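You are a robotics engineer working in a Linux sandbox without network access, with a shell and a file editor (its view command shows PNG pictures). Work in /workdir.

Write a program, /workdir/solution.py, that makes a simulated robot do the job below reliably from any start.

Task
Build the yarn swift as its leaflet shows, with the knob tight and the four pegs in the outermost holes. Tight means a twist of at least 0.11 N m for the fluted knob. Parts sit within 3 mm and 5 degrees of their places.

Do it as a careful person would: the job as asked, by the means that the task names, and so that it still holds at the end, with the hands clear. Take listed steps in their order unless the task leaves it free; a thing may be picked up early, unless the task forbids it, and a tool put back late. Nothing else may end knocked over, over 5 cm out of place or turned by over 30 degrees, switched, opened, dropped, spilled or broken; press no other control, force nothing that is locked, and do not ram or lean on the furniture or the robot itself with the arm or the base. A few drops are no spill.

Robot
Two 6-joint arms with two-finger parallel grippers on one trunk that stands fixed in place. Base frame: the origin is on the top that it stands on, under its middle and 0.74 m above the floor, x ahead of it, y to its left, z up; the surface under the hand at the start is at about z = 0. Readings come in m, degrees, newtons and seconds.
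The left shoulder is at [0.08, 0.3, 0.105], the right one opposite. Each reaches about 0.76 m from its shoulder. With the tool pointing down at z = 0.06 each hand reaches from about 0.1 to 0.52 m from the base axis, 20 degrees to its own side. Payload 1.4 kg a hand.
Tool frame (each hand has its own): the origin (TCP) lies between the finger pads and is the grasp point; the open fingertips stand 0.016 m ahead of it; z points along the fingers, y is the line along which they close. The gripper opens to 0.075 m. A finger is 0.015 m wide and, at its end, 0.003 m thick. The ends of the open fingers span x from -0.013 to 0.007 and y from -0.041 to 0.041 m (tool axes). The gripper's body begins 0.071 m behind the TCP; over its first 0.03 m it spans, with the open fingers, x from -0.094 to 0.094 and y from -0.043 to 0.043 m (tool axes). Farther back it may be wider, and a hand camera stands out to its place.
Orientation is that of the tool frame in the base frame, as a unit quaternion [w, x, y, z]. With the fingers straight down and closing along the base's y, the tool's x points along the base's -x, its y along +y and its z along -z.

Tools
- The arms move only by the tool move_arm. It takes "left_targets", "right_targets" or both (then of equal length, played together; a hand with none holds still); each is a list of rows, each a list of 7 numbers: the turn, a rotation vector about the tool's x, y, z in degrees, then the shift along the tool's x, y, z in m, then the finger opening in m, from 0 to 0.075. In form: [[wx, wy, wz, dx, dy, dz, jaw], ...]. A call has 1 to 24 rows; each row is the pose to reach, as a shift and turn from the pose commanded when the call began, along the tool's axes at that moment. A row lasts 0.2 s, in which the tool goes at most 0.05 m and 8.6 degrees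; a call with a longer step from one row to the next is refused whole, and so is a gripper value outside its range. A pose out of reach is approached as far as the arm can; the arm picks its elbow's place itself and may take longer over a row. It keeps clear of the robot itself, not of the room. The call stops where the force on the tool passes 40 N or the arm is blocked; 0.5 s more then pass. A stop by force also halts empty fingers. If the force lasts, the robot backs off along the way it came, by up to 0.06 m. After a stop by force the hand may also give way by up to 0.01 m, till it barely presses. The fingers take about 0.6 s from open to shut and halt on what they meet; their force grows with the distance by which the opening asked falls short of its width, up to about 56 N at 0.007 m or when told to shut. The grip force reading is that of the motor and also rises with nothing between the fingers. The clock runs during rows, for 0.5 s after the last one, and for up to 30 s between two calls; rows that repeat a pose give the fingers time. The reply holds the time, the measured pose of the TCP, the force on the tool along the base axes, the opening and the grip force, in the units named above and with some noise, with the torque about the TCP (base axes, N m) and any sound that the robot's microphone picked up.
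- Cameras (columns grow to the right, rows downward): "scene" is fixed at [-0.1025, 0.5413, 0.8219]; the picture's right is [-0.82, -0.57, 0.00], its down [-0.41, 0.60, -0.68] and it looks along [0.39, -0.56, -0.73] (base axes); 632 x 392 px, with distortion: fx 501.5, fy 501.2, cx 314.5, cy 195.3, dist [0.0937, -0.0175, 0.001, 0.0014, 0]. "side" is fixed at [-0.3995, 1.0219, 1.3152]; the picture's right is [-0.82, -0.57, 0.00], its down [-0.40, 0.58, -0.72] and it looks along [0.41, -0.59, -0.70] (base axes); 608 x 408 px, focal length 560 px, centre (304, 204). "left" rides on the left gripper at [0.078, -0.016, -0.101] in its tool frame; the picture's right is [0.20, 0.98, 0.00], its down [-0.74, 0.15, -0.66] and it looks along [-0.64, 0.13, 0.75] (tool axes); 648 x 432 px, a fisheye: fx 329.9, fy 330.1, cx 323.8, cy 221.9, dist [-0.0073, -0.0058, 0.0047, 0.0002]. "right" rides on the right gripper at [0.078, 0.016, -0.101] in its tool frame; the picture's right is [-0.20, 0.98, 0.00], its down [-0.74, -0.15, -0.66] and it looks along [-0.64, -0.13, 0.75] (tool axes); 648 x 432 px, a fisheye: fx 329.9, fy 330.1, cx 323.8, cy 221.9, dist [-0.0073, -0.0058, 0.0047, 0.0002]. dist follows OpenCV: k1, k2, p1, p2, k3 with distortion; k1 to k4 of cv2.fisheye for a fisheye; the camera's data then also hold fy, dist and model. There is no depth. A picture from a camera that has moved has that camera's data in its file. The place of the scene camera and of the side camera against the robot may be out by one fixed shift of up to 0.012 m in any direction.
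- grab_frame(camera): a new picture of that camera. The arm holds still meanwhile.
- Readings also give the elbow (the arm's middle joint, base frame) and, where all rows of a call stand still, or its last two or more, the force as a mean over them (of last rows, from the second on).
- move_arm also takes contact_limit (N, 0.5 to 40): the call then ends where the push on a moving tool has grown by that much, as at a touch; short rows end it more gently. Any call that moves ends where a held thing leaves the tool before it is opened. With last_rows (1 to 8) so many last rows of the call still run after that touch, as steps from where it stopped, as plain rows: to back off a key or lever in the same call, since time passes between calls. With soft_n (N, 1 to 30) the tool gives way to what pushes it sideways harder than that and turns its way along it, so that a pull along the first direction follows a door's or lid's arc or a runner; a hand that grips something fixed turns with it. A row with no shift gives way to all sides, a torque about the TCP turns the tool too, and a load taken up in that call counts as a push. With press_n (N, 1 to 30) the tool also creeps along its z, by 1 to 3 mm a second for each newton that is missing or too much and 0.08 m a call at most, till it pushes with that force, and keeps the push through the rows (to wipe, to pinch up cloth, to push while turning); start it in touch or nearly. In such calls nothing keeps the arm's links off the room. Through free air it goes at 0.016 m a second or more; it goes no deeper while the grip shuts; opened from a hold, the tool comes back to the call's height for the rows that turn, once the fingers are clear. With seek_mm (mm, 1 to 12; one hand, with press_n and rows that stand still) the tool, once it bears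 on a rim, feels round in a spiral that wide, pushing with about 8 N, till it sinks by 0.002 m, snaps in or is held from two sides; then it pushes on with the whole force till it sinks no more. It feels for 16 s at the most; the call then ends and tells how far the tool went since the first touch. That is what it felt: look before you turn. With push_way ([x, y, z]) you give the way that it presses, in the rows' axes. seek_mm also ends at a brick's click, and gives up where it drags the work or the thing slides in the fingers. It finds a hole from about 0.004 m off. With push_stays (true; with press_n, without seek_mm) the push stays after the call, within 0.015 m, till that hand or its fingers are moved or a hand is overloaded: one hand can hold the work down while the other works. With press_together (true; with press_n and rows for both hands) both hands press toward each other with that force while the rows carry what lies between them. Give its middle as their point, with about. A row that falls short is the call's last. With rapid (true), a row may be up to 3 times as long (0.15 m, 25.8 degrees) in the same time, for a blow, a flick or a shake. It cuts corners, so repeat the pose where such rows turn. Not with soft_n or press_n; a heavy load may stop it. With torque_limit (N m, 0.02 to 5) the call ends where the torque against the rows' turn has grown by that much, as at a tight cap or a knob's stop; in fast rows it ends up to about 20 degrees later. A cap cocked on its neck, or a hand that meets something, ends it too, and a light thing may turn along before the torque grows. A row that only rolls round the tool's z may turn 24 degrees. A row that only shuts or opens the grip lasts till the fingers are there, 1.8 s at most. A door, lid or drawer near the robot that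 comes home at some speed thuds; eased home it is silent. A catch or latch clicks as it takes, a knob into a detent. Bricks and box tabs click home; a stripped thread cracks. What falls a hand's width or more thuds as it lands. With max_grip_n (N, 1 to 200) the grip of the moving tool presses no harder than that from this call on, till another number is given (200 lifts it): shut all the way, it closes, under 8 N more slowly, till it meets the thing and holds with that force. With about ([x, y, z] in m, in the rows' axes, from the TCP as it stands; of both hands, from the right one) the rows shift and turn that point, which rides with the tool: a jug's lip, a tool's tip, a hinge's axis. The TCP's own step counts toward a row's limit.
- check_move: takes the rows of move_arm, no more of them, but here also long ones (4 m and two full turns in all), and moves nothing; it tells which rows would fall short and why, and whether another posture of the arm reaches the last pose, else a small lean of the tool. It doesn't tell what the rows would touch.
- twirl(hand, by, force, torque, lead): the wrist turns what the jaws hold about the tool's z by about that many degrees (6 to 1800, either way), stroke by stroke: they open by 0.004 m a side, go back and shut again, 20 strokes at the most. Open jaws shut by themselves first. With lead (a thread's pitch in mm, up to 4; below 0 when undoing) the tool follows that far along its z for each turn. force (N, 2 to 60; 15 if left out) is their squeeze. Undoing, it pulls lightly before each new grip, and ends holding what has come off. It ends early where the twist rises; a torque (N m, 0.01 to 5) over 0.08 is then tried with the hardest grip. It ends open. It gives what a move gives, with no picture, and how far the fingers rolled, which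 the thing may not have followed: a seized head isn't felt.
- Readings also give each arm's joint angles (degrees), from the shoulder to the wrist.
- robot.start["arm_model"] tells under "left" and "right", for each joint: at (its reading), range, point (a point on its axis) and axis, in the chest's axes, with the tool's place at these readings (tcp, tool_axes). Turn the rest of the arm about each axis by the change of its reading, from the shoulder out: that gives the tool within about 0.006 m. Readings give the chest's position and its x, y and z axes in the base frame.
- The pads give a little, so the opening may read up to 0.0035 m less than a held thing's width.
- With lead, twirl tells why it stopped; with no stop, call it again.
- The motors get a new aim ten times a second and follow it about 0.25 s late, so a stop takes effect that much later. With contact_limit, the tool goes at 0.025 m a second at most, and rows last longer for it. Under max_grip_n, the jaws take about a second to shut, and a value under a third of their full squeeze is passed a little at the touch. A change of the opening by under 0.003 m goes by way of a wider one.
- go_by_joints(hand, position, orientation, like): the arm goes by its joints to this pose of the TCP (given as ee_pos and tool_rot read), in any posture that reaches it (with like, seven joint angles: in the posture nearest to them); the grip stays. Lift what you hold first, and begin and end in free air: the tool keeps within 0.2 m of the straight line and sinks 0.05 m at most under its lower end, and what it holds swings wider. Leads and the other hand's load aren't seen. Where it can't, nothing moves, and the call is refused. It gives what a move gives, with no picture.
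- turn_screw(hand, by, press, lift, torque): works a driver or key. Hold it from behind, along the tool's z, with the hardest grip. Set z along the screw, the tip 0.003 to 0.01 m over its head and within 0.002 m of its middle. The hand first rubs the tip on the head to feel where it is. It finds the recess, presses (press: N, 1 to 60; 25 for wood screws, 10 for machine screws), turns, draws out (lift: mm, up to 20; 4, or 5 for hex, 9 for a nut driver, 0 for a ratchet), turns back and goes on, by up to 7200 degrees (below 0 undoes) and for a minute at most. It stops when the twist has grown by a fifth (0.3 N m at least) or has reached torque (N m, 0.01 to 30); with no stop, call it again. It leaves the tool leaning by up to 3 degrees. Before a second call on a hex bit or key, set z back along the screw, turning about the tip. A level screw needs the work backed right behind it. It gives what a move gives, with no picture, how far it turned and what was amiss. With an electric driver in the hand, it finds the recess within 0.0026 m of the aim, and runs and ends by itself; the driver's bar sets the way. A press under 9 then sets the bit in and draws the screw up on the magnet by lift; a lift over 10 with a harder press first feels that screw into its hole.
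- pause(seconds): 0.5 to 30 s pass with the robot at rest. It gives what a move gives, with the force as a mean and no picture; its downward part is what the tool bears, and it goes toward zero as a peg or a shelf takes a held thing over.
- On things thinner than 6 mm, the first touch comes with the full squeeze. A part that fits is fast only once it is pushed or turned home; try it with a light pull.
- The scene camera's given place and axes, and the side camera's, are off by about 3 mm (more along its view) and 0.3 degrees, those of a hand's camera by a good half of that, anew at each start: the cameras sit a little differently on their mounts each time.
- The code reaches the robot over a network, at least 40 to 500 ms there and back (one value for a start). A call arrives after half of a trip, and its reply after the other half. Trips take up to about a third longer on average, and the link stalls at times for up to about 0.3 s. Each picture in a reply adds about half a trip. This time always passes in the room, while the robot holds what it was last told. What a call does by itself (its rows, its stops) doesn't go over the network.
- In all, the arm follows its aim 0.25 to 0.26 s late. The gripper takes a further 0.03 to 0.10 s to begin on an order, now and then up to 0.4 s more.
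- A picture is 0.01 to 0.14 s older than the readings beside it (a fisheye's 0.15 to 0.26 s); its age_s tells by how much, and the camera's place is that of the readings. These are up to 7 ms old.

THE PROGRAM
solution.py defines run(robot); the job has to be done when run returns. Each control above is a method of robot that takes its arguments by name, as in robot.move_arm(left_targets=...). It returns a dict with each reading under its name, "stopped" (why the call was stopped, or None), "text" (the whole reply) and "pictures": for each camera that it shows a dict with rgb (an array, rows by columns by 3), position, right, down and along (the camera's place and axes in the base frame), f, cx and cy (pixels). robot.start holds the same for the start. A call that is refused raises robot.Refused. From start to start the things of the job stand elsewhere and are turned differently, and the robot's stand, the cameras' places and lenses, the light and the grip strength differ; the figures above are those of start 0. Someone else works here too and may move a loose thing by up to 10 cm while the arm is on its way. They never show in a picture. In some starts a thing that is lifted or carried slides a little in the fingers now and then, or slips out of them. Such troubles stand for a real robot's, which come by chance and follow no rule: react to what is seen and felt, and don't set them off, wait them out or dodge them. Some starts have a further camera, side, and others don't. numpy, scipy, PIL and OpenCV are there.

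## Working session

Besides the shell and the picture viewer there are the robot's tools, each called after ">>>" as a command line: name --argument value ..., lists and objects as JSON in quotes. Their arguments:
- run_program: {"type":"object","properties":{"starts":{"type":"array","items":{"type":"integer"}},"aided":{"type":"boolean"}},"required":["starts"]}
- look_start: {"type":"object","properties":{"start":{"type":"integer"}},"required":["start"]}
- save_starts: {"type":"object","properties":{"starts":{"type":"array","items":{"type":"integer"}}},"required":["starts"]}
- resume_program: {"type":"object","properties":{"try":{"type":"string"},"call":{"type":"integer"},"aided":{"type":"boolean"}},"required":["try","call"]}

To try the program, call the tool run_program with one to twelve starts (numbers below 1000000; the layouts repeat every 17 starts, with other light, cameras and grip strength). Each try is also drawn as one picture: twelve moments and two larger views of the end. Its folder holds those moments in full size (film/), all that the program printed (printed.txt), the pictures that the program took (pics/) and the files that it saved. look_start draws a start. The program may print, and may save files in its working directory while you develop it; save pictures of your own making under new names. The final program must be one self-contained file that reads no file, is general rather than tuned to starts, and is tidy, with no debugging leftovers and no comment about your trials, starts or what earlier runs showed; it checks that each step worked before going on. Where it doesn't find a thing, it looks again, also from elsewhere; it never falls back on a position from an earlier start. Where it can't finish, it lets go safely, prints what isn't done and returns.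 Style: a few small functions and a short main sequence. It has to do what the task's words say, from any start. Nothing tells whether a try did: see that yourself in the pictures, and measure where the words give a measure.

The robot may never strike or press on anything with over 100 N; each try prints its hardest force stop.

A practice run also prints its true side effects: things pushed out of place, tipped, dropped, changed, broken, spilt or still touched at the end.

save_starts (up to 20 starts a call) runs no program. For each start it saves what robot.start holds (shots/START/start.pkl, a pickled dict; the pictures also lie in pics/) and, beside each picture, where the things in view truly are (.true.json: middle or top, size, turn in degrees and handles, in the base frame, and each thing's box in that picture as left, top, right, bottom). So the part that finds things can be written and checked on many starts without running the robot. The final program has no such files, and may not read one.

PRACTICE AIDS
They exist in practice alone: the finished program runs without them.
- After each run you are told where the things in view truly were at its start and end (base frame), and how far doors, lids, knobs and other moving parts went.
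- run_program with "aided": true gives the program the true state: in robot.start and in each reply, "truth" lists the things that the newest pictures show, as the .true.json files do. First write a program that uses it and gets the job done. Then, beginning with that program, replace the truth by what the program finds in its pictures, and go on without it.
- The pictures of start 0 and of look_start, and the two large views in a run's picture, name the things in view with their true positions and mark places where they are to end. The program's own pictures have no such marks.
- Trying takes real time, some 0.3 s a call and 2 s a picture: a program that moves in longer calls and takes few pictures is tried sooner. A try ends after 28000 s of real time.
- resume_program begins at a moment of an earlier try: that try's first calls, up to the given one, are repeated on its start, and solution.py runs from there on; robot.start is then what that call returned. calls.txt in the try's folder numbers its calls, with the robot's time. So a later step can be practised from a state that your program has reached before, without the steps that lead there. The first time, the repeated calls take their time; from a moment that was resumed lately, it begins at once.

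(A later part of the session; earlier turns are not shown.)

View /tmp/s.png

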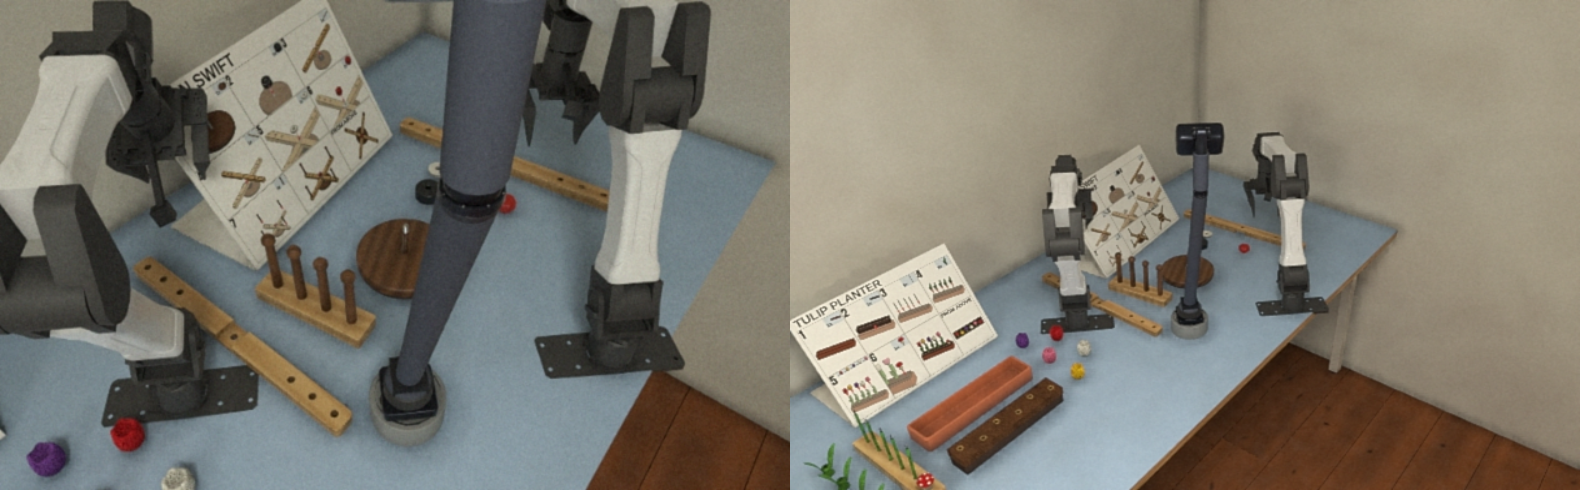

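```bash
cd /workdir/dev; wc -l src/*; cat src/10_geometry.py src/20_filter.py
```

```text
  228 src/10_geometry.py
  149 src/20_filter.py
  225 src/30_vision.py
  236 src/40_search.py
  416 src/50_plan.py
  224 src/60_motion.py
  276 src/70_job.py
 1754 total
"""Builds the yarn swift: spacer, crossed arms, washer and knob on the bolt, then the four pegs.

One Kalman filter holds the errors of both robot arms and the poses of all parts. It is fed by
fitting the outlines of the parts to the pictures of the hand cameras. Grips and paths are chosen
against that model, and every step is looked at before the next one begins.
Lengths are in metres, angles in degrees, and poses are 4 x 4 matrices.
"""
from operator import itemgetter

import cv2
import numpy as np
from numpy.linalg import inv, norm
from scipy.optimize import linear_sum_assignment
from scipy.spatial.transform import Rotation


class Trouble(Exception):
    """A step did not go as planned."""


# ---------------------------------------------------------------- poses and arm kinematics

X, Y, Z = range(3)


def shift(x=0.0, y=0.0, z=0.0):
    offset = np.stack(np.broadcast_arrays(x, y, z), -1)
    pose = np.tile(np.eye(4), offset.shape[:-1] + (1, 1))
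    pose[..., :3, 3] = offset
    return pose


def turn(axis, degrees):
    angle, i, j = np.radians(degrees), (axis + 1) % 3, (axis + 2) % 3
    pose = np.tile(np.eye(4), np.shape(angle) + (1, 1))
    pose[..., i, i] = pose[..., j, j] = np.cos(angle)
    pose[..., j, i], pose[..., i, j] = np.sin(angle), -np.sin(angle)
    return pose


def apply(pose, points):
    return np.asarray(points) @ np.swapaxes(pose[..., :3, :3], -1, -2) + pose[..., None, :3, 3]


def origin(pose):
    return pose[..., :3, 3]


def pose_of(position, axes):
    pose = shift(*position)
    pose[:3, :3] = axes
    return pose


def from_twist(twist):
    return pose_of(twist[:3], Rotation.from_rotvec(twist[3:], degrees=True).as_matrix())


def to_twist(pose):
    return np.r_[origin(pose), Rotation.from_matrix(pose[:3, :3]).as_rotvec(degrees=True)]


def adjoint(pose):
    """Maps a small twist in the axes of a pose to the axes of its parent."""
    axes, matrix = pose[:3, :3], np.zeros((6, 6))
    matrix[:3, :3] = matrix[3:, 3:] = axes
    matrix[:3, 3:] = np.radians(np.cross(origin(pose), axes.T).T)
    return matrix


def angle_of(y, x):
    return np.degrees(np.arctan2(y, x))


def heading_of(pose):
    return angle_of(pose[Y, X], pose[X, X])


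def wrap(degrees):
    return (degrees + 180) % 360 - 180


def ramp(value, zero, one):
    return np.clip((value - zero) / (one - zero), 0, 1)


DOWN = turn(Y, 180)
LINKS = [(np.eye(4), Z), (shift(0.02), Y), (shift(z=0.264) @ turn(Y, -90), Y),
         (shift(0.245, 0, 0.06) @ turn(Y, -90), Y), (shift(z=-0.074), X), (DOWN, Z)]
FLANGE = shift(0.044, 0, 0.1662)
JOINT_LOW = np.array([-148, -88, 28, -88, -88, -118])
JOINT_HIGH = np.array([148, 118, 175, 88, 88, 118])


def link_poses(joints):
    """The poses of the six links and of the tool, seen from the shoulder."""
    poses = [np.eye(4)]
    for k, (link, axis) in enumerate(LINKS):
        poses.append(poses[-1] @ link @ turn(axis, joints[..., k]))
    return poses[1:] + [poses[-1] @ FLANGE]


def joints_for(tool):
    """The joint angles for a tool pose seen from the shoulder; NaN where it is too far."""
    wrist = origin(tool @ inv(FLANGE))
    yaw = angle_of(wrist[..., 1], wrist[..., 0])
    axes = turn(Z, -yaw) @ tool
    pitch = angle_of(-axes[..., 0, 2], -axes[..., 2, 2])
    swing = np.degrees(np.arcsin(np.clip(axes[..., 1, 2], -1, 1)))
    roll = angle_of(axes[..., 1, 0], axes[..., 1, 1])
    out = np.hypot(wrist[..., 0], wrist[..., 1]) - 0.02 + 0.074 * np.sin(np.radians(pitch))
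    up = wrist[..., 2] + 0.074 * np.cos(np.radians(pitch))
    upper, fore = 0.264, np.hypot(0.245, 0.06)
    cosine = (out ** 2 + up ** 2 - upper ** 2 - fore ** 2) / (2 * upper * fore)
    bend = np.arccos(np.where(abs(cosine) <= 1, cosine, np.nan))
    shoulder = angle_of(out, up) - angle_of(fore * np.sin(bend), upper + fore * np.cos(bend))
    elbow = np.degrees(bend) + angle_of(0.06, 0.245)
    return np.stack([yaw, shoulder, elbow, pitch + 180 - shoulder - elbow, swing, roll], -1)


# ---------------------------------------------------------------- shapes of the parts

def ring(radius, count, height=0.0):
    angle = (np.arange(count) + 0.5) * 2 * np.pi / count
    return np.stack([radius * np.cos(angle), radius * np.sin(angle), np.full(count, height)], 1)


def densify(polygon, step=0.001):
    closed = np.vstack([polygon, polygon[:1]])
    along = np.r_[0, np.cumsum(norm(np.diff(closed, axis=0), axis=1))]
    stops = np.arange(0, along[-1], step)
    return np.stack([np.interp(stops, along, closed[:, k]) for k in range(3)], 1)


class Solid:
    """A box with rounded upright corners and rounded edges: a bar, a drum or a ball."""

    def __init__(self, colour, length, width, bottom, top, corner, edge=0.0, lobes=None):
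        self.colour, self.corner, self.edge = colour, corner, edge
        self.middle = np.array([0, 0, (bottom + top) / 2])
        self.half = np.array([length, width, top - bottom]) / 2
        self.core = self.half - [corner, corner, edge]
        level = ring(1, 96)
        plan = np.sign(level) * self.core + (corner - edge) * level
        if lobes is not None:
            centres = ring(corner - lobes, 6)
            plan = centres[np.argmax(level @ centres.T, 1)] + (lobes - edge) * level
        rise = np.radians(np.r_[-90:0:15, -1, 1, 15:91:15])[:, None, None]
        height = (np.sign(rise) * self.core[Z] + edge * np.sin(rise)) * [0, 0, 1]
        self.vertices = (self.middle + plan + edge * np.cos(rise) * level + height).reshape(-1, 3)

    def distance(self, points):
        x, y, z = np.moveaxis(abs(points - self.middle) - self.core, -1, 0)
        flat = np.hypot(np.maximum(x, 0), np.maximum(y, 0)) + np.minimum(np.maximum(x, y), 0)
        flat -= self.corner - self.edge
        inside = np.minimum(np.maximum(flat, z), 0)
        return np.hypot(np.maximum(flat, 0), np.maximum(z, 0)) + inside - self.edge

    def depth(self, eye, rays):
        """How far the rays go till they meet this solid; infinite where they miss it."""
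        along = rays @ (self.middle - eye)
        near = np.flatnonzero(norm(eye + along[:, None] * rays - self.middle, axis=1) < norm(self.half))
        depth, gone = np.full(len(rays), np.inf), np.maximum(along[near] - norm(self.half), 0)
        for _ in range(12 if len(near) else 0):
            gap = self.distance(eye + gone[:, None] * rays[near])
            gone = gone + gap
            depth[near] = np.where(gap < 0.001, gone, np.inf)
        return depth

    def outline(self, eye):
        ahead = self.middle + np.clip(eye - self.middle, -self.half, self.half) - eye + 1e-9
        right = np.cross(ahead, [0.48, 0.6, 0.64])
        seen = (self.vertices - eye) @ np.array([right, np.cross(ahead, right) / norm(ahead), ahead]).T
        hull = cv2.convexHull(np.float32(1000 * seen[:, :2] / seen[:, 2:]), returnPoints=False)
        return densify(self.vertices[hull[:, 0]])


class Hole:
    """The rim of a hole in a top face or in the floor of a notch; with a depth, what is seen through the hole."""

    def __init__(self, colour, radius, x, height, depth=0.0, notch=0.0):
        self.colour, self.radius, self.depth, self.notch = colour, radius, depth, notch
        self.middle, self.rim = np.array([x, 0, height]), ring(radius, 64)

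    def outline(self, eye):
        def sight_lines_at(height):
            return eye + (points - eye) * ((height - eye[Z]) / (points[:, Z] - eye[Z]))[:, None]

        eye = eye - self.middle
        wall_seen = self.rim @ eye < self.radius ** 2
        points = self.rim - np.outer(wall_seen, [0, 0, self.depth])
        seen = norm(sight_lines_at(np.where(wall_seen, 0, -self.depth))[:, :2], axis=1) < 1.001 * self.radius
        seen &= abs(sight_lines_at(self.notch)[:, X]) < BAR_WIDTH / 2
        return self.middle + points[seen & (eye[Z] > 0.37 * norm(eye))]


def drum(colour, radius, bottom, top, edge=0.0, lobes=None):
    return Solid(colour, 2 * radius, 2 * radius, bottom, top, radius, edge, lobes)


def turned(colour, *profile):
    """A convex piece from the lathe, given by pairs of radius and height in mm."""
    radii, heights = np.array(profile).T / 1000
    solid = drum(colour, radii.max(), heights.min(), heights.max(), np.ptp(radii))
    solid.vertices = np.vstack([ring(radius, 96, height) for radius, height in zip(radii, heights)])
    return solid


def bar_shapes(notch):
    holes = [Hole("light wood", 0.0052, x, 0.02) for x in BAR_HOLES]
    return [Solid("light wood", 0.44, BAR_WIDTH, 0, 0.02, 0.008, 0.0015),
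            Hole("light wood", 0.0052, 0, 0.02 - notch, notch=notch)] + holes


BAR_WIDTH, BAR_HOLES = 0.0337, (0.2, -0.2, 0.16, -0.16, 0.12, -0.12)
BLOCK_HOLES = (-0.0675, -0.0225, 0.0225, 0.0675)
BOLT_TOP = 0.09
SHAPES = {
    "foot": [drum("dark wood", 0.08, 0, 0.026, 0.008), drum(None, 0.005, 0.026, BOLT_TOP)],
    "lower arm": bar_shapes(0.01),
    "upper arm": bar_shapes(0.0),
    "block": [Solid("light wood", 0.19, 0.05, 0, 0.024, 0.004, 0.002)],
    "spacer": [drum("black", 0.0238, 0, 0.022, 0.0005)],
    "washer": [drum("white", 0.0186, 0, 0.008, 0.001), Hole("white", 0.0055, 0, 0.0075, 0.007)],
    "knob": [drum("red", 0.018, 0.007, 0.026, 0.002, lobes=0.004), drum("red", 0.0097, 0, 0.007)],
    "peg": [turned("dark wood", (7.95, 15), (6.8, 107)), turned("dark wood", (4.2, 0), (4.85, 1.5), (4.85, 15)),
            turned("dark wood", (6.8, 107), (10.4, 113.3), (10.4, 118.3), (6.1, 125))],
}


# ---------------------------------------------------------------- what is known about the poses

def spread(x=0.0, y=0.0, z=0.0, rx=0.0, ry=0.0, rz=0.0):
    """Standard deviations of a pose along and about its own axes, given in mm and degrees."""
    return np.array([x / 1000, y / 1000, z / 1000, rx, ry, rz])


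class Belief:
    """An error-state Kalman filter over a tree of frames."""

    SIZE = 6 * 32

    def __init__(self):
        self.frames, self.covariance = [], np.zeros((self.SIZE, self.SIZE))

    def save(self):
        return self.covariance.copy(), [(frame.parent, frame.offset) for frame in self.frames]

    def restore(self, saved, correction=None):
        self.covariance = saved[0].copy()
        for frame, (parent, offset) in zip(self.frames, saved[1]):
            frame.parent, frame.offset = parent, offset
            if correction is not None and correction[frame.rows].any():
                frame.offset = offset @ from_twist(correction[frame.rows])

    def posterior(self, information):
        covariance = np.linalg.solve(np.eye(self.SIZE) + self.covariance @ information, self.covariance)
        return (covariance + covariance.T) / 2

    def observe(self, frame, reference, pose, deviation):
        """Takes in that the frame has this pose in the reference; a deviation of 0 leaves it open."""
        weight = np.where(deviation > 0, 1 / np.maximum(deviation, 1e-9) ** 2, 0)
        rows = inv(adjoint(frame.pose)) @ (frame.jacobian() - reference.jacobian())
        miss = to_twist(inv(frame.pose) @ reference.pose @ pose)
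        self.covariance = self.posterior(rows.T * weight @ rows)
        self.restore(self.save(), self.covariance @ (rows.T * weight @ miss))


class Frame:
    """A pose in the tree: that of its parent, then a given step, then an uncertain offset."""

    def __init__(self, belief, parent, given=np.eye(4), deviation=spread()):
        self.belief, self.given = belief, given
        self.rows = slice(6 * len(belief.frames), 6 * len(belief.frames) + 6)
        belief.frames.append(self)
        self.reset(parent, np.eye(4), deviation)

    @property
    def pose(self):
        step = self.given @ self.offset
        return self.parent.pose @ step if self.parent else step

    def jacobian(self):
        matrix = self.parent.jacobian() if self.parent else np.zeros((6, Belief.SIZE))
        matrix[:, self.rows] = adjoint(self.pose)
        return matrix

    def rides_on(self, other):
        return self is other or (self.parent is not None and self.parent.rides_on(other))

    def reset(self, parent, offset, deviation):
        self.parent, self.offset = parent, offset
        self.loosen(deviation, keep=0.0)

    def loosen(self, deviation, keep=1.0):
        covariance = self.belief.covariance
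        covariance[self.rows] *= keep
        covariance[:, self.rows] *= keep
        covariance[self.rows, self.rows] += np.diag(deviation ** 2)

    def jostle(self, deviation):
        """Like loosen, but along and about the axes of the parent."""
        change = inv(adjoint(self.offset)) * deviation
        self.belief.covariance[self.rows, self.rows] += change @ change.T

    def attach(self, parent):
        """Changes the parent and keeps the pose and all that is known about it."""
        change = np.eye(Belief.SIZE)
        change[self.rows] = inv(adjoint(self.pose)) @ (self.jacobian() - parent.jacobian())
        self.belief.covariance = change @ self.belief.covariance @ change.T
        self.offset, self.parent = inv(parent.pose) @ self.pose, parent


class Part(Frame):
    """A part of the kit. It has no parent as long as its place is not known."""

    def __init__(self, belief, kind):
        super().__init__(belief, None)
        self.become(kind)

    def become(self, kind):
        self.kind, self.shapes = kind, SHAPES[kind]
        self.solids = [shape for shape in self.shapes if isinstance(shape, Solid)]
        self.is_long = self.solids[0].half[X] > self.solids[0].half[Y]


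class Arm:
    """The model of one robot arm, with the errors of its base, its joints and its camera."""

    PLAY = spread(0.7, 0.7, 0.7, 0.2, 0.2, 0.2)

    def __init__(self, table, name, start):
        belief, self.name, self.side = table.belief, name, 1 if name == "left" else -1
        self.stand = shift(0.06, 0.3 * self.side, 0.105)
        self.park = np.array([0, 0.17, 0.2, 0, 30, 0])
        self.base = link = Frame(belief, table, self.stand, spread(13, 6, 7, 0.5, 1, 0.4))
        self.links = []
        for (_, axis), error in zip(LINKS, (0.5, 0.7, 0.8, 3, 2, 2.5)):
            link = Frame(belief, link, deviation=error * np.eye(6)[3 + axis])
            self.links.append(link)
        self.tool = Frame(belief, link, FLANGE, self.PLAY)
        tool = self.read_tool(start)
        self.mount = inv(tool) @ camera_pose(start["pictures"][name])
        self.camera = Frame(belief, self.tool, self.mount, spread(1.5, 1.5, 1.5, 0.25, 0.25, 0.25))
        self.joints = joints_for(inv(self.stand) @ tool)
        self.note(tool)
        belief.observe(self.tool, table, tool, spread(4, 4, 4))

    def read_tool(self, reply):
        w, x, y, z = reply[self.name + "_tool_rot"]
        return pose_of(reply[self.name + "_ee_pos"], Rotation.from_quat([x, y, z, w]).as_matrix())

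    def note(self, read_tool):
        self.latest = read_tool
        self.take(read_tool)

    def take(self, read_tool):
        """Follows a reading. The farther the arm has gone, the less is known of its play."""
        joints = joints_for(inv(self.stand) @ read_tool)
        keep = 0.99 * np.exp(-norm(joints - self.joints) / 25)
        self.joints = joints
        for frame, (link, axis), angle in zip(self.links, LINKS, joints):
            frame.given = link @ turn(axis, angle)
        self.tool.offset = from_twist(keep * to_twist(self.tool.offset))
        self.tool.loosen(np.sqrt(1 - keep ** 2) * self.PLAY, keep)

    def errors(self):
        return np.array([to_twist(frame.offset)[3 + axis] for frame, (_, axis) in zip(self.links, LINKS)])

    def readings_at(self, tools):
        """What the joints read when the tool truly has these poses."""
        return joints_for(inv(self.base.pose) @ tools @ inv(self.tool.offset)) - self.errors()


def camera_pose(picture):
    axes = np.array([picture["right"], picture["down"], picture["along"]]).T
    return pose_of(picture["position"], Rotation.from_matrix(axes).as_matrix())
```

```bash
cd /workdir/dev; cat src/30_vision.py src/40_search.py
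```

```text
# ---------------------------------------------------------------- pictures

BLEED = 0.6  # pixels by which blur carries an edge to its dark side, for each unit of contrast
FINGER = np.array([[6, 0, 16], [-7, 0, 16], [6, 3, 16], [-7, 3, 16], [6, 0, -66], [6, 30, -50],
                   [6, 30, -66], [-55, 0, -52], [-55, 30, -66], [-55, 0, -66]]) / 1000


def sample(image, pixels):
    pixels = np.float32(pixels)
    return cv2.remap(image, pixels[..., 0], pixels[..., 1], cv2.INTER_LINEAR)


def likeness(colour, tones):
    """How well pixels fit a colour. Tones are red - green, green - blue and green, as logarithms
    and with those of the table taken off."""
    red, yellow, light = np.moveaxis(tones, -1, 0)
    warm = red + yellow
    if colour == "table":
        return ramp(abs(warm), 0.14, 0.07) * ramp(light, -1.0, -0.7)
    if colour == "black":
        return ramp(light, -0.5, -0.8) * ramp(warm, 0.55, 0.4)
    if colour == "white":
        return (ramp(light, -1.3, -0.9) + ramp(light, -0.35, 0)) / 2 * ramp(warm, 0.06, 0.14) * ramp(warm, 0.55, 0.4)
    if colour == "red":
        return ramp(red - yellow, 0.3, 0.6)
    wood = ramp(warm, 0.3, 0.5) * ramp(red - yellow, 0.5, 0.3)
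    return wood * (ramp(light, -1.3, -0.8) if colour == "light wood" else ramp(light, -0.1, -0.45))


class View:
    """A picture of a hand camera."""

    def __init__(self, arm, picture, jaw, earlier=None):
        self.arm, self.read_tool = arm, arm.latest
        self.focal, self.centre = [picture["f"], picture["fy"]], [picture["cx"], picture["cy"]]
        self.distortion = np.r_[picture["dist"][::-1], 1]
        rgb = cv2.GaussianBlur(np.float32(picture["rgb"]), (0, 0), 0.7)
        self.clear = self.clear_area(rgb, jaw)
        self.glare = cv2.dilate(np.uint8(rgb[..., 1] > 238), np.ones((11, 11))) > 0
        red, green, blue = np.moveaxis(np.log(rgb + 8), -1, 0)
        tones = np.stack([red - green, green - blue, green], -1)
        self.table = self.table_tone(tones, earlier)
        self.tones = tones - self.table

    def pixels(self, points):
        """Projects points that are given in the camera's axes."""
        radius = np.hypot(points[..., 0], points[..., 1]) + 1e-12
        angle = np.arctan2(radius, points[..., 2])
        scale = angle * np.polyval(self.distortion, np.minimum(angle, 1.4) ** 2) / radius
        return points[..., :2] * scale[..., None] * self.focal + self.centre

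    def clear_area(self, rgb, jaw):
        """Where neither the gripper nor the rim of the lens is in the way."""
        height, width = rgb.shape[:2]
        rows, columns = np.mgrid[:height, :width]
        clear = np.uint8(np.hypot(columns - self.centre[0], rows - self.centre[1]) < 0.54 * width)
        clear[int(0.75 * height):, int(0.17 * width):int(0.83 * width)] = 0
        for side in (1, -1):
            finger = (FINGER + [0, jaw / 2, 0]) * [1, side, 1]
            corners = self.pixels(apply(inv(self.arm.mount @ self.arm.camera.offset), finger))
            cv2.fillConvexPoly(clear, cv2.convexHull(np.int32(corners)), 0)
        return np.float32(cv2.erode(clear, np.ones((11, 11)), borderValue=0))

    def table_tone(self, tones, earlier):
        """The table is the bluest large surface. Its hue stays, its brightness follows the exposure."""
        tones = cv2.blur(tones, (5, 5))[::4, ::4][self.clear[::4, ::4] > 0]
        tones = tones[tones[:, 2] > np.log(60)]
        warm = tones[:, 0] + tones[:, 1]
        if earlier is None:
            return np.median(tones[warm < np.percentile(warm, 8) + 0.1], 0)
        table = tones[abs(warm - earlier[0] - earlier[1]) < 0.06]
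        return np.float32([*earlier[:2], np.median(table[:, 2])]) if len(table) > 300 else earlier

    def recall(self):
        """Sets the arm's model to the moment of this picture and gives the camera's pose."""
        self.arm.take(self.read_tool)
        return self.arm.camera.pose


class Trace:
    """The visible points of one outline, and where the picture has edges near them."""

    def __init__(self, view, camera, part, shape, points):
        self.view, self.part, self.shape = view, part, shape
        pixels = view.pixels(apply(inv(camera), points))
        tangent = np.roll(pixels, -1, 0) - np.roll(pixels, 1, 0)
        length = norm(tangent, axis=1) + 1e-9
        self.points, self.pixels = points, pixels
        self.normals = tangent[:, ::-1] * [1, -1] / length[:, None]
        spaced = np.diff(np.cumsum(length) // 6, prepend=-1) > 0
        self.select(spaced & (sample(view.clear, pixels[None])[0] > 0.99))

    def select(self, chosen):
        self.points, self.pixels, self.normals = self.points[chosen], self.pixels[chosen], self.normals[chosen]

    def linearise(self, camera):
        """How each point moves across the outline, in pixels, with a twist of its part."""
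        nudged = self.view.pixels(apply(inv(camera), self.points + 1e-5 * np.eye(3)[:, None]))
        slope = np.einsum("kni,ni->nk", nudged - self.pixels, self.normals) / 1e-5
        self.slopes = np.hstack([slope, np.radians(np.cross(self.points, slope))])
        self.jacobian = self.part.jacobian() - self.view.arm.camera.jacobian()

    def search(self, covariance, widest, narrowing):
        """Finds the best edge across the outline at each point, within what the belief allows."""
        doubt = np.einsum("ni,ij,nj->n", self.slopes, self.jacobian @ covariance @ self.jacobian.T, self.slopes)
        self.window = np.clip(narrowing * np.minimum(2 * np.sqrt(abs(doubt)), widest), 1.5, None)
        steps = np.arange(-4 - int(1.5 * self.window.max()), 5 + int(1.5 * self.window.max()))
        across = self.pixels[:, None] + steps[:, None] * self.normals[:, None]
        sideways = self.normals[:, None, ::-1] * [1, -1]
        tones = sum(sample(self.view.tones, across + k * sideways) for k in (-1, 0, 1)) / 3
        contrast = norm((tones[:, 2:] - tones[:, :-2]) * [2, 2, 0.7], axis=2)
        fit = likeness(self.shape.colour, tones)
        strength = contrast[:, 1:-1] * fit[:, :-4] * (1 - 0.6 * fit[:, 4:])
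        strength *= (contrast[:, 1:-1] >= contrast[:, :-2]) & (contrast[:, 1:-1] >= contrast[:, 2:])
        strength *= sample(self.view.clear, across[:, 2:-2])
        best = np.argmax(np.sqrt(strength) * np.exp(-0.3 * (steps[2:-2] / self.window[:, None]) ** 2), 1)
        each = np.arange(len(best))
        before, peak, after = (contrast[each, best + k] for k in range(3))
        between = 0.5 * (before - after) / np.minimum(before - 2 * peak + after, -1e-6)
        bleed = BLEED * (tones[each, best + 4, 2] - tones[each, best, 2])
        self.misses = steps[best + 2] + np.clip(between, -0.5, 0.5) + bleed
        self.found = strength[each, best] > 0.09

    def evidence(self, step):
        """Information matrix and vector, with outliers and a common widening of the outline left out."""
        rest = self.misses - self.slopes @ (self.jacobian @ step)
        weight = self.found / (1 + (rest / (0.45 * self.window)) ** 2)
        weight /= (0.3 * self.window) ** 2 * max(1, len(rest) / 25)
        rows = np.hstack([self.slopes, self.misses[:, None]])
        mean = weight @ rows
        sums = rows.T * weight @ rows - np.outer(mean, mean) / (weight.sum() + 1 / 0.5 ** 2)
        return self.jacobian.T @ sums[:6, :6] @ self.jacobian, self.jacobian.T @ sums[:6, 6]

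    def agrees(self):
        return self.found & (abs(self.misses) < 1.5)


def visible_traces(view, parts, others):
    """The outlines of the parts, less what is hidden or lies before something of the same colour."""
    camera, traces = view.arm.camera.pose, []
    for part in parts:
        pose = part.pose
        outlines = [(shape, shape.outline(origin(inv(pose) @ camera))) for shape in part.shapes if shape.colour]
        traces += [Trace(view, camera, part, shape, apply(pose, points)) for shape, points in outlines if len(points)]
    traces = [trace for trace in traces if len(trace.points)]
    if not traces:
        return []
    rays = np.vstack([trace.points for trace in traces]) - origin(camera)
    reach = norm(rays, axis=1)
    owner = np.repeat(np.arange(len(traces)), [len(trace.points) for trace in traces])
    visible = reach < 0.75
    for part in others:
        seen = inv(part.pose)
        for solid in part.solids:
            depth = solid.depth(origin(seen @ camera), rays / reach[:, None] @ seen[:3, :3].T)
            itself = [t.part is part and (t.shape is solid or isinstance(t.shape, Hole)) for t in traces]
            alike = [t.shape.colour == solid.colour and isinstance(t.shape, Solid) for t in traces]
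            limit = np.where(np.array(alike)[owner], 10, reach - 0.003)
            visible &= np.array(itself)[owner] | (depth > limit)
    for k, trace in enumerate(traces):
        trace.select(visible[owner == k])
    return [trace for trace in traces if len(trace.points) >= 4]


def fit_outlines(belief, view, parts, others, widest):
    """Corrects the belief till the outlines of the parts lie on the edges of the picture."""
    saved, correction, narrowing, fine_rounds = belief.save(), np.zeros(Belief.SIZE), 1.0, 0
    covariance, traces = belief.covariance, []
    while fine_rounds < 2:
        traces, step = visible_traces(view, parts, others), np.zeros(Belief.SIZE)
        if not traces:
            break
        for trace in traces:
            trace.linearise(view.arm.camera.pose)
            trace.search(belief.covariance, widest, narrowing)
        for _ in range(3):
            matrix, vector = map(sum, zip(*(trace.evidence(step) for trace in traces)))
            covariance = belief.posterior(matrix)
            step = covariance @ (vector + matrix @ correction) - correction
        correction += step
        belief.restore(saved, correction)
        narrowing *= 0.6
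        fine_rounds += max(trace.window.max() for trace in traces) <= 2
    belief.covariance = covariance
    return traces


def support(traces, longest=40):
    """How much of the outlines lies on edges, and how much should; long outlines count less."""
    weights = np.array([min(len(trace.points), longest) for trace in traces])
    return np.array([weights @ [trace.agrees().mean() for trace in traces], weights.sum()])


def share(traces):
    agreeing, expected = support(traces)
    return agreeing / max(expected, 1)


def of_part(traces, part):
    return [trace for trace in traces if trace.part is part]


def doubtful(traces, least):
    return [part for part in {trace.part for trace in traces} if share(of_part(traces, part)) < least]


def digest(belief, view, parts, others):
    """Takes in a picture and gives the traces. Parts that are not where they should be have no say."""
    view.recall()
    before, fits = belief.save(), []
    for widest in (4, 40):
        belief.restore(before)
        traces = fit_outlines(belief, view, parts, others, widest)
        fits.append((support(traces)[0] - widest / 20, widest, traces, belief.save()))
        if not doubtful(traces, 0.7):
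            break
    _, widest, traces, after = max(fits, key=itemgetter(0))
    astray = doubtful(traces, 0.45)
    belief.restore(before if astray else after)
    if astray:
        traces = [trace for trace in traces if trace.part in astray]
        traces += fit_outlines(belief, view, [part for part in parts if part not in astray], others, widest)
    return traces


# ---------------------------------------------------------------- the table from above

CELL = 0.004
GRID_CORNER = np.array([-0.14, -0.9])
GRID = np.stack(np.mgrid[:235, :450], -1) * CELL + GRID_CORNER


def unexplained(view, parts):
    """Where the picture shows something else than the gripper and these parts."""
    camera, covered = view.recall(), np.zeros(view.clear.shape, np.uint8)
    for part in parts:
        seen = inv(camera) @ part.pose
        for solid in part.solids:
            points = apply(seen, solid.outline(origin(inv(seen))))
            if points[:, Z].min() > -0.05:
                cv2.fillPoly(covered, [np.int32(view.pixels(points))], 1)
    return view.clear * (1 - cv2.dilate(covered, np.ones((5, 5))))


def from_above(view, image, height):
    """The image laid out on the grid at a height, and the camera's distance from each cell."""
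    points = apply(inv(view.recall()) @ shift(z=height), np.dstack([GRID, 0 * GRID[..., 0]]))
    return sample(image, view.pixels(points)), norm(points, axis=2)


def footprint(solid, yaw, widening):
    """A mask of the grid cells that a solid covers."""
    size = int((solid.half.max() + widening) / CELL) + 1
    cells = np.dstack([*np.mgrid[-size:size + 1, -size:size + 1] * CELL, np.zeros((2 * size + 1,) * 2)])
    return np.float32(solid.distance(apply(turn(Z, -yaw), cells) * [1, 1, 0] + solid.middle) < widening)


def likely_places(part, heading, views, known, count=8):
    """The poses on the table, headed about this way, where the pictures have the part's colour in its shape."""
    solid = next(solid for solid in part.solids if solid.colour)
    total = np.zeros(GRID.shape[:2] + (3,), np.float32)
    for view in views:
        layers = np.dstack([likeness(solid.colour, view.tones), likeness("table", view.tones), view.clear])
        laid, distance = from_above(view, layers * unexplained(view, known)[..., None], solid.middle[Z])
        total += laid / distance[..., None] ** 3
    colour, table, _ = np.moveaxis(total / (total[..., 2:] + 0.5), -1, 0)
    yaws, scores = heading + (np.arange(-90, 90, 3) if part.is_long else np.zeros(1)), []
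    for yaw in yaws:
        inside, around = footprint(solid, yaw, 0), footprint(solid, yaw, 0.02)
        around -= np.pad(inside, (len(around) - len(inside)) // 2)
        scores.append(cv2.filter2D(colour, -1, inside / inside.sum())
                      + cv2.filter2D(table - colour, -1, 0.5 * around / around.sum()))
    best, places = np.max(scores, 0), []
    for _ in range(count):
        cell = np.unravel_index(np.argmax(best), best.shape)
        if best[cell] < 0.55:
            break
        places.append(shift(*GRID[cell]) @ turn(Z, yaws[np.argmax([score[cell] for score in scores])]))
        offsets = apply(inv(places[-1]), np.dstack([GRID, 0 * best]))
        best[(abs(offsets[..., :2]) < np.clip(solid.half[:2] * 0.5, 0.025, None)).all(-1)] = 0
    return places


def distance_map(mask):
    """The distance of each grid cell from a mask; below zero inside it."""
    outside, inside = (cv2.distanceTransform(np.uint8(cells), cv2.DIST_L2, 5) for cells in (mask == 0, mask))
    return np.clip((outside - inside) * CELL, -1, 1)


def at_cells(grid_map, points):
    cell = np.clip(np.int32((points[..., :2] - GRID_CORNER) / CELL + 0.5), 0, np.array(GRID.shape[:2]) - 1)
    return grid_map[cell[..., X], cell[..., Y]]


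def opened(mask, size):
    return cv2.morphologyEx(np.uint8(mask), cv2.MORPH_OPEN, np.ones((size, size))) > 0


def closed(mask, size):
    disc = cv2.getStructuringElement(cv2.MORPH_ELLIPSE, (size, size))
    return cv2.morphologyEx(np.uint8(mask), cv2.MORPH_CLOSE, disc) > 0


class Room:
    """All that is not part of the kit: walls, low things, and leaflets that stand leaning back."""

    LEVELS = (0.0, 0.06, 0.12)
    LEAN = np.radians(24)

    def __init__(self, views, parts, middle):
        free, seen = np.zeros((3,) + GRID.shape[:2], bool), np.zeros(GRID.shape[:2], bool)
        for view in views:
            shown = unexplained(view, parts)
            table = opened((likeness("table", view.tones) > 0.5) & ~view.glare, 3)
            layers = np.dstack([shown * table, cv2.erode(shown, np.ones((5, 5)))])
            for k, height in enumerate(self.LEVELS):
                laid, distance = from_above(view, layers, height)
                laid = (laid > 0.5) & (distance < 0.9)[..., None]
                free[k:] |= laid[..., 0]
                seen |= laid[..., 1] & (k == 0)
        on_table, beyond = self.extent(opened(free[0], 7))
        by_the_robot = (GRID[..., X] < 0.13) & (abs(GRID[..., Y]) < 0.43)
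        things = ~free & seen & on_table & ~by_the_robot
        self.walls, self.tall = distance_map(beyond), distance_map(closed(opened(things[2], 7), 25))
        self.low = [distance_map(opened(level & (self.tall > CELL), size)) for level, size in zip(things, (3, 7))]
        nearest = (self.tall < 0) & (norm(GRID - middle[:2], axis=2) < at_cells(self.tall, middle) + 0.02)
        back = (GRID[nearest] - middle[:2]).sum(0)
        self.back = np.r_[back / (norm(back) + 1e-9), 0]

    @staticmethod
    def extent(table):
        """The table's area, and what lies beyond it on the sides where the robot does not stand."""
        hull = cv2.convexHull(cv2.findNonZero(np.uint8(table)))
        corners, beyond = GRID[hull[:, 0, 1], hull[:, 0, 0]], np.zeros(table.shape, bool)
        for normal in ring(1, 180)[:, :2]:
            if normal[X] > -0.2:
                beyond |= GRID @ normal > (corners @ normal).max()
        return cv2.fillConvexPoly(np.uint8(0 * table), hull, 1) > 0, beyond

    def distance(self, points):
        upright = points - points[..., Z:] * np.tan(self.LEAN) * self.back
        nearest = np.maximum(at_cells(self.tall, points), at_cells(self.tall, upright) * np.cos(self.LEAN))
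        for outline, top in zip(self.low, self.LEVELS[1:]):
            nearest = np.minimum(nearest, np.maximum(at_cells(outline, points), points[..., Z] - top))
        return np.minimum(nearest, at_cells(self.walls, points))


class World:
    """The robot and the parts, as far as they are known."""

    LYING = spread(10, 10, 0.2, 0.1, 0.1, 3)

    def __init__(self, start):
        self.belief = Belief()
        self.table = Frame(self.belief, None)
        self.arms = [Arm(self.table, name, start) for name in ("left", "right")]
        kinds = ["foot", "lower arm", "upper arm", "block", "spacer", "washer", "knob"] + 4 * ["peg"]
        self.parts = [Part(self.belief, kind) for kind in kinds]
        self.foot, self.lower, self.upper, self.block, self.spacer, self.washer, self.knob = self.parts[:7]
        self.pegs = self.parts[7:]
        for peg, x in zip(self.pegs, BLOCK_HOLES):
            peg.reset(self.block, shift(x, 0, 0.009), spread(0.3, 0.3, 0.2, 0.7, 0.7))
        self.room = None

    def known(self):
        return [part for part in self.parts if part.rides_on(self.table)]

    def riders(self, part):
        return [other for other in self.parts if other.rides_on(part)]

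    def base_of(self, part):
        """The thing on the table that a part lies in or on, or else the part itself."""
        return part if part.parent is self.table else self.base_of(part.parent)

    def return_to_now(self):
        for arm in self.arms:
            arm.take(arm.latest)

    def map_room(self, views):
        self.room = Room(views, self.known(), origin(self.foot.pose))
        self.return_to_now()

    def try_place(self, part, pose, views):
        """Fits a part to the pictures, beginning at this pose; gives the share of its outline seen."""
        part.reset(self.table, pose, self.LYING + spread(rz=20 * (part is self.knob)))
        counts = np.zeros(2)
        distances = np.array([norm(origin(view.recall()) - origin(pose)) for view in views])
        for k in np.argsort(distances):
            traces = digest(self.belief, views[k], self.riders(part), self.known())
            counts += (distances.min() / distances[k]) ** 2 * support(of_part(traces, part))
        return counts[0] / (counts[1] + 5)

    def find(self, part, views):
        """Looks for a part on the table in these pictures; tells whether it is there. A long part may seem
        to fit with its holes one place off, so it is also tried shifted along."""
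        def try_all(poses):
            for pose in poses:
                if max(trials, key=itemgetter(0))[0] < 0.85:
                    self.belief.restore(without)
                    trials.append((self.try_place(part, pose, views), part.pose, self.belief.save()))
            return max(trials, key=itemgetter(0))

        heading = heading_of(part.pose)
        last_place = shift(*origin(part.pose)[:2]) @ turn(Z, heading)
        trials = [(0.55, last_place, self.belief.save())]
        part.reset(None, last_place, spread())
        without = self.belief.save()
        best = try_all(likely_places(part, heading, views, self.known()) + [last_place])
        if part.is_long:
            best = try_all(best[1] @ shift(np.array([0.04, -0.04, 0.08, -0.08, 0.02, -0.02, 0.12, -0.12])))
        self.debug = [trial[0] for trial in trials[1:]]
        self.belief.restore(best[2])
        self.return_to_now()
        return best is not trials[0]

    def second_guess(self, part, view, steps, deviation, margin=0.15):
        """If a part fits a picture badly, moves it by the step, in its parent's axes, that fits clearly better.
        Tells whether it did."""
        view.recall()
        saved, best, in_view = self.belief.save(), (-1,), 0
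        for k, step in enumerate([np.eye(4), *steps]):
            self.belief.restore(saved)
            part.offset = step @ part.offset
            part.jostle(deviation * (k > 0))
            guess = self.belief.save()
            agreeing, expected = support(fit_outlines(self.belief, view, self.riders(part), self.known(), 10), 15)
            in_view = in_view or expected
            score = agreeing / max(expected, 0.8 * in_view, 1) + margin * (k == 0) - 0.001 * k
            best = max(best, (score, k, guess), key=itemgetter(0))
            if score > 0.92 or not in_view:
                break
        self.debug = best[1], best[0]
        self.belief.restore(best[2])
        return best[1] > 0

    def tell_arms_apart(self, views):
        """The middle hole of the lower arm lies deep, in its notch; that of the upper arm lies on top."""
        def votes():
            count, holes = 0, (self.lower.shapes[1], self.upper.shapes[1])
            for view in views:
                view.recall()
                saved = self.belief.save()
                traces = fit_outlines(self.belief, view, [self.lower, self.upper], self.known(), 4)
                count += sum(trace.agrees().sum() for trace in traces if trace.shape in holes)
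                self.belief.restore(saved)
            return count

        def swap():
            self.lower, self.upper = self.upper, self.lower
            self.lower.become("lower arm")
            self.upper.become("upper arm")

        first = votes()
        swap()
        second = votes()
        self.debug = first, second
        if second < first:
            swap()
        self.return_to_now()
```

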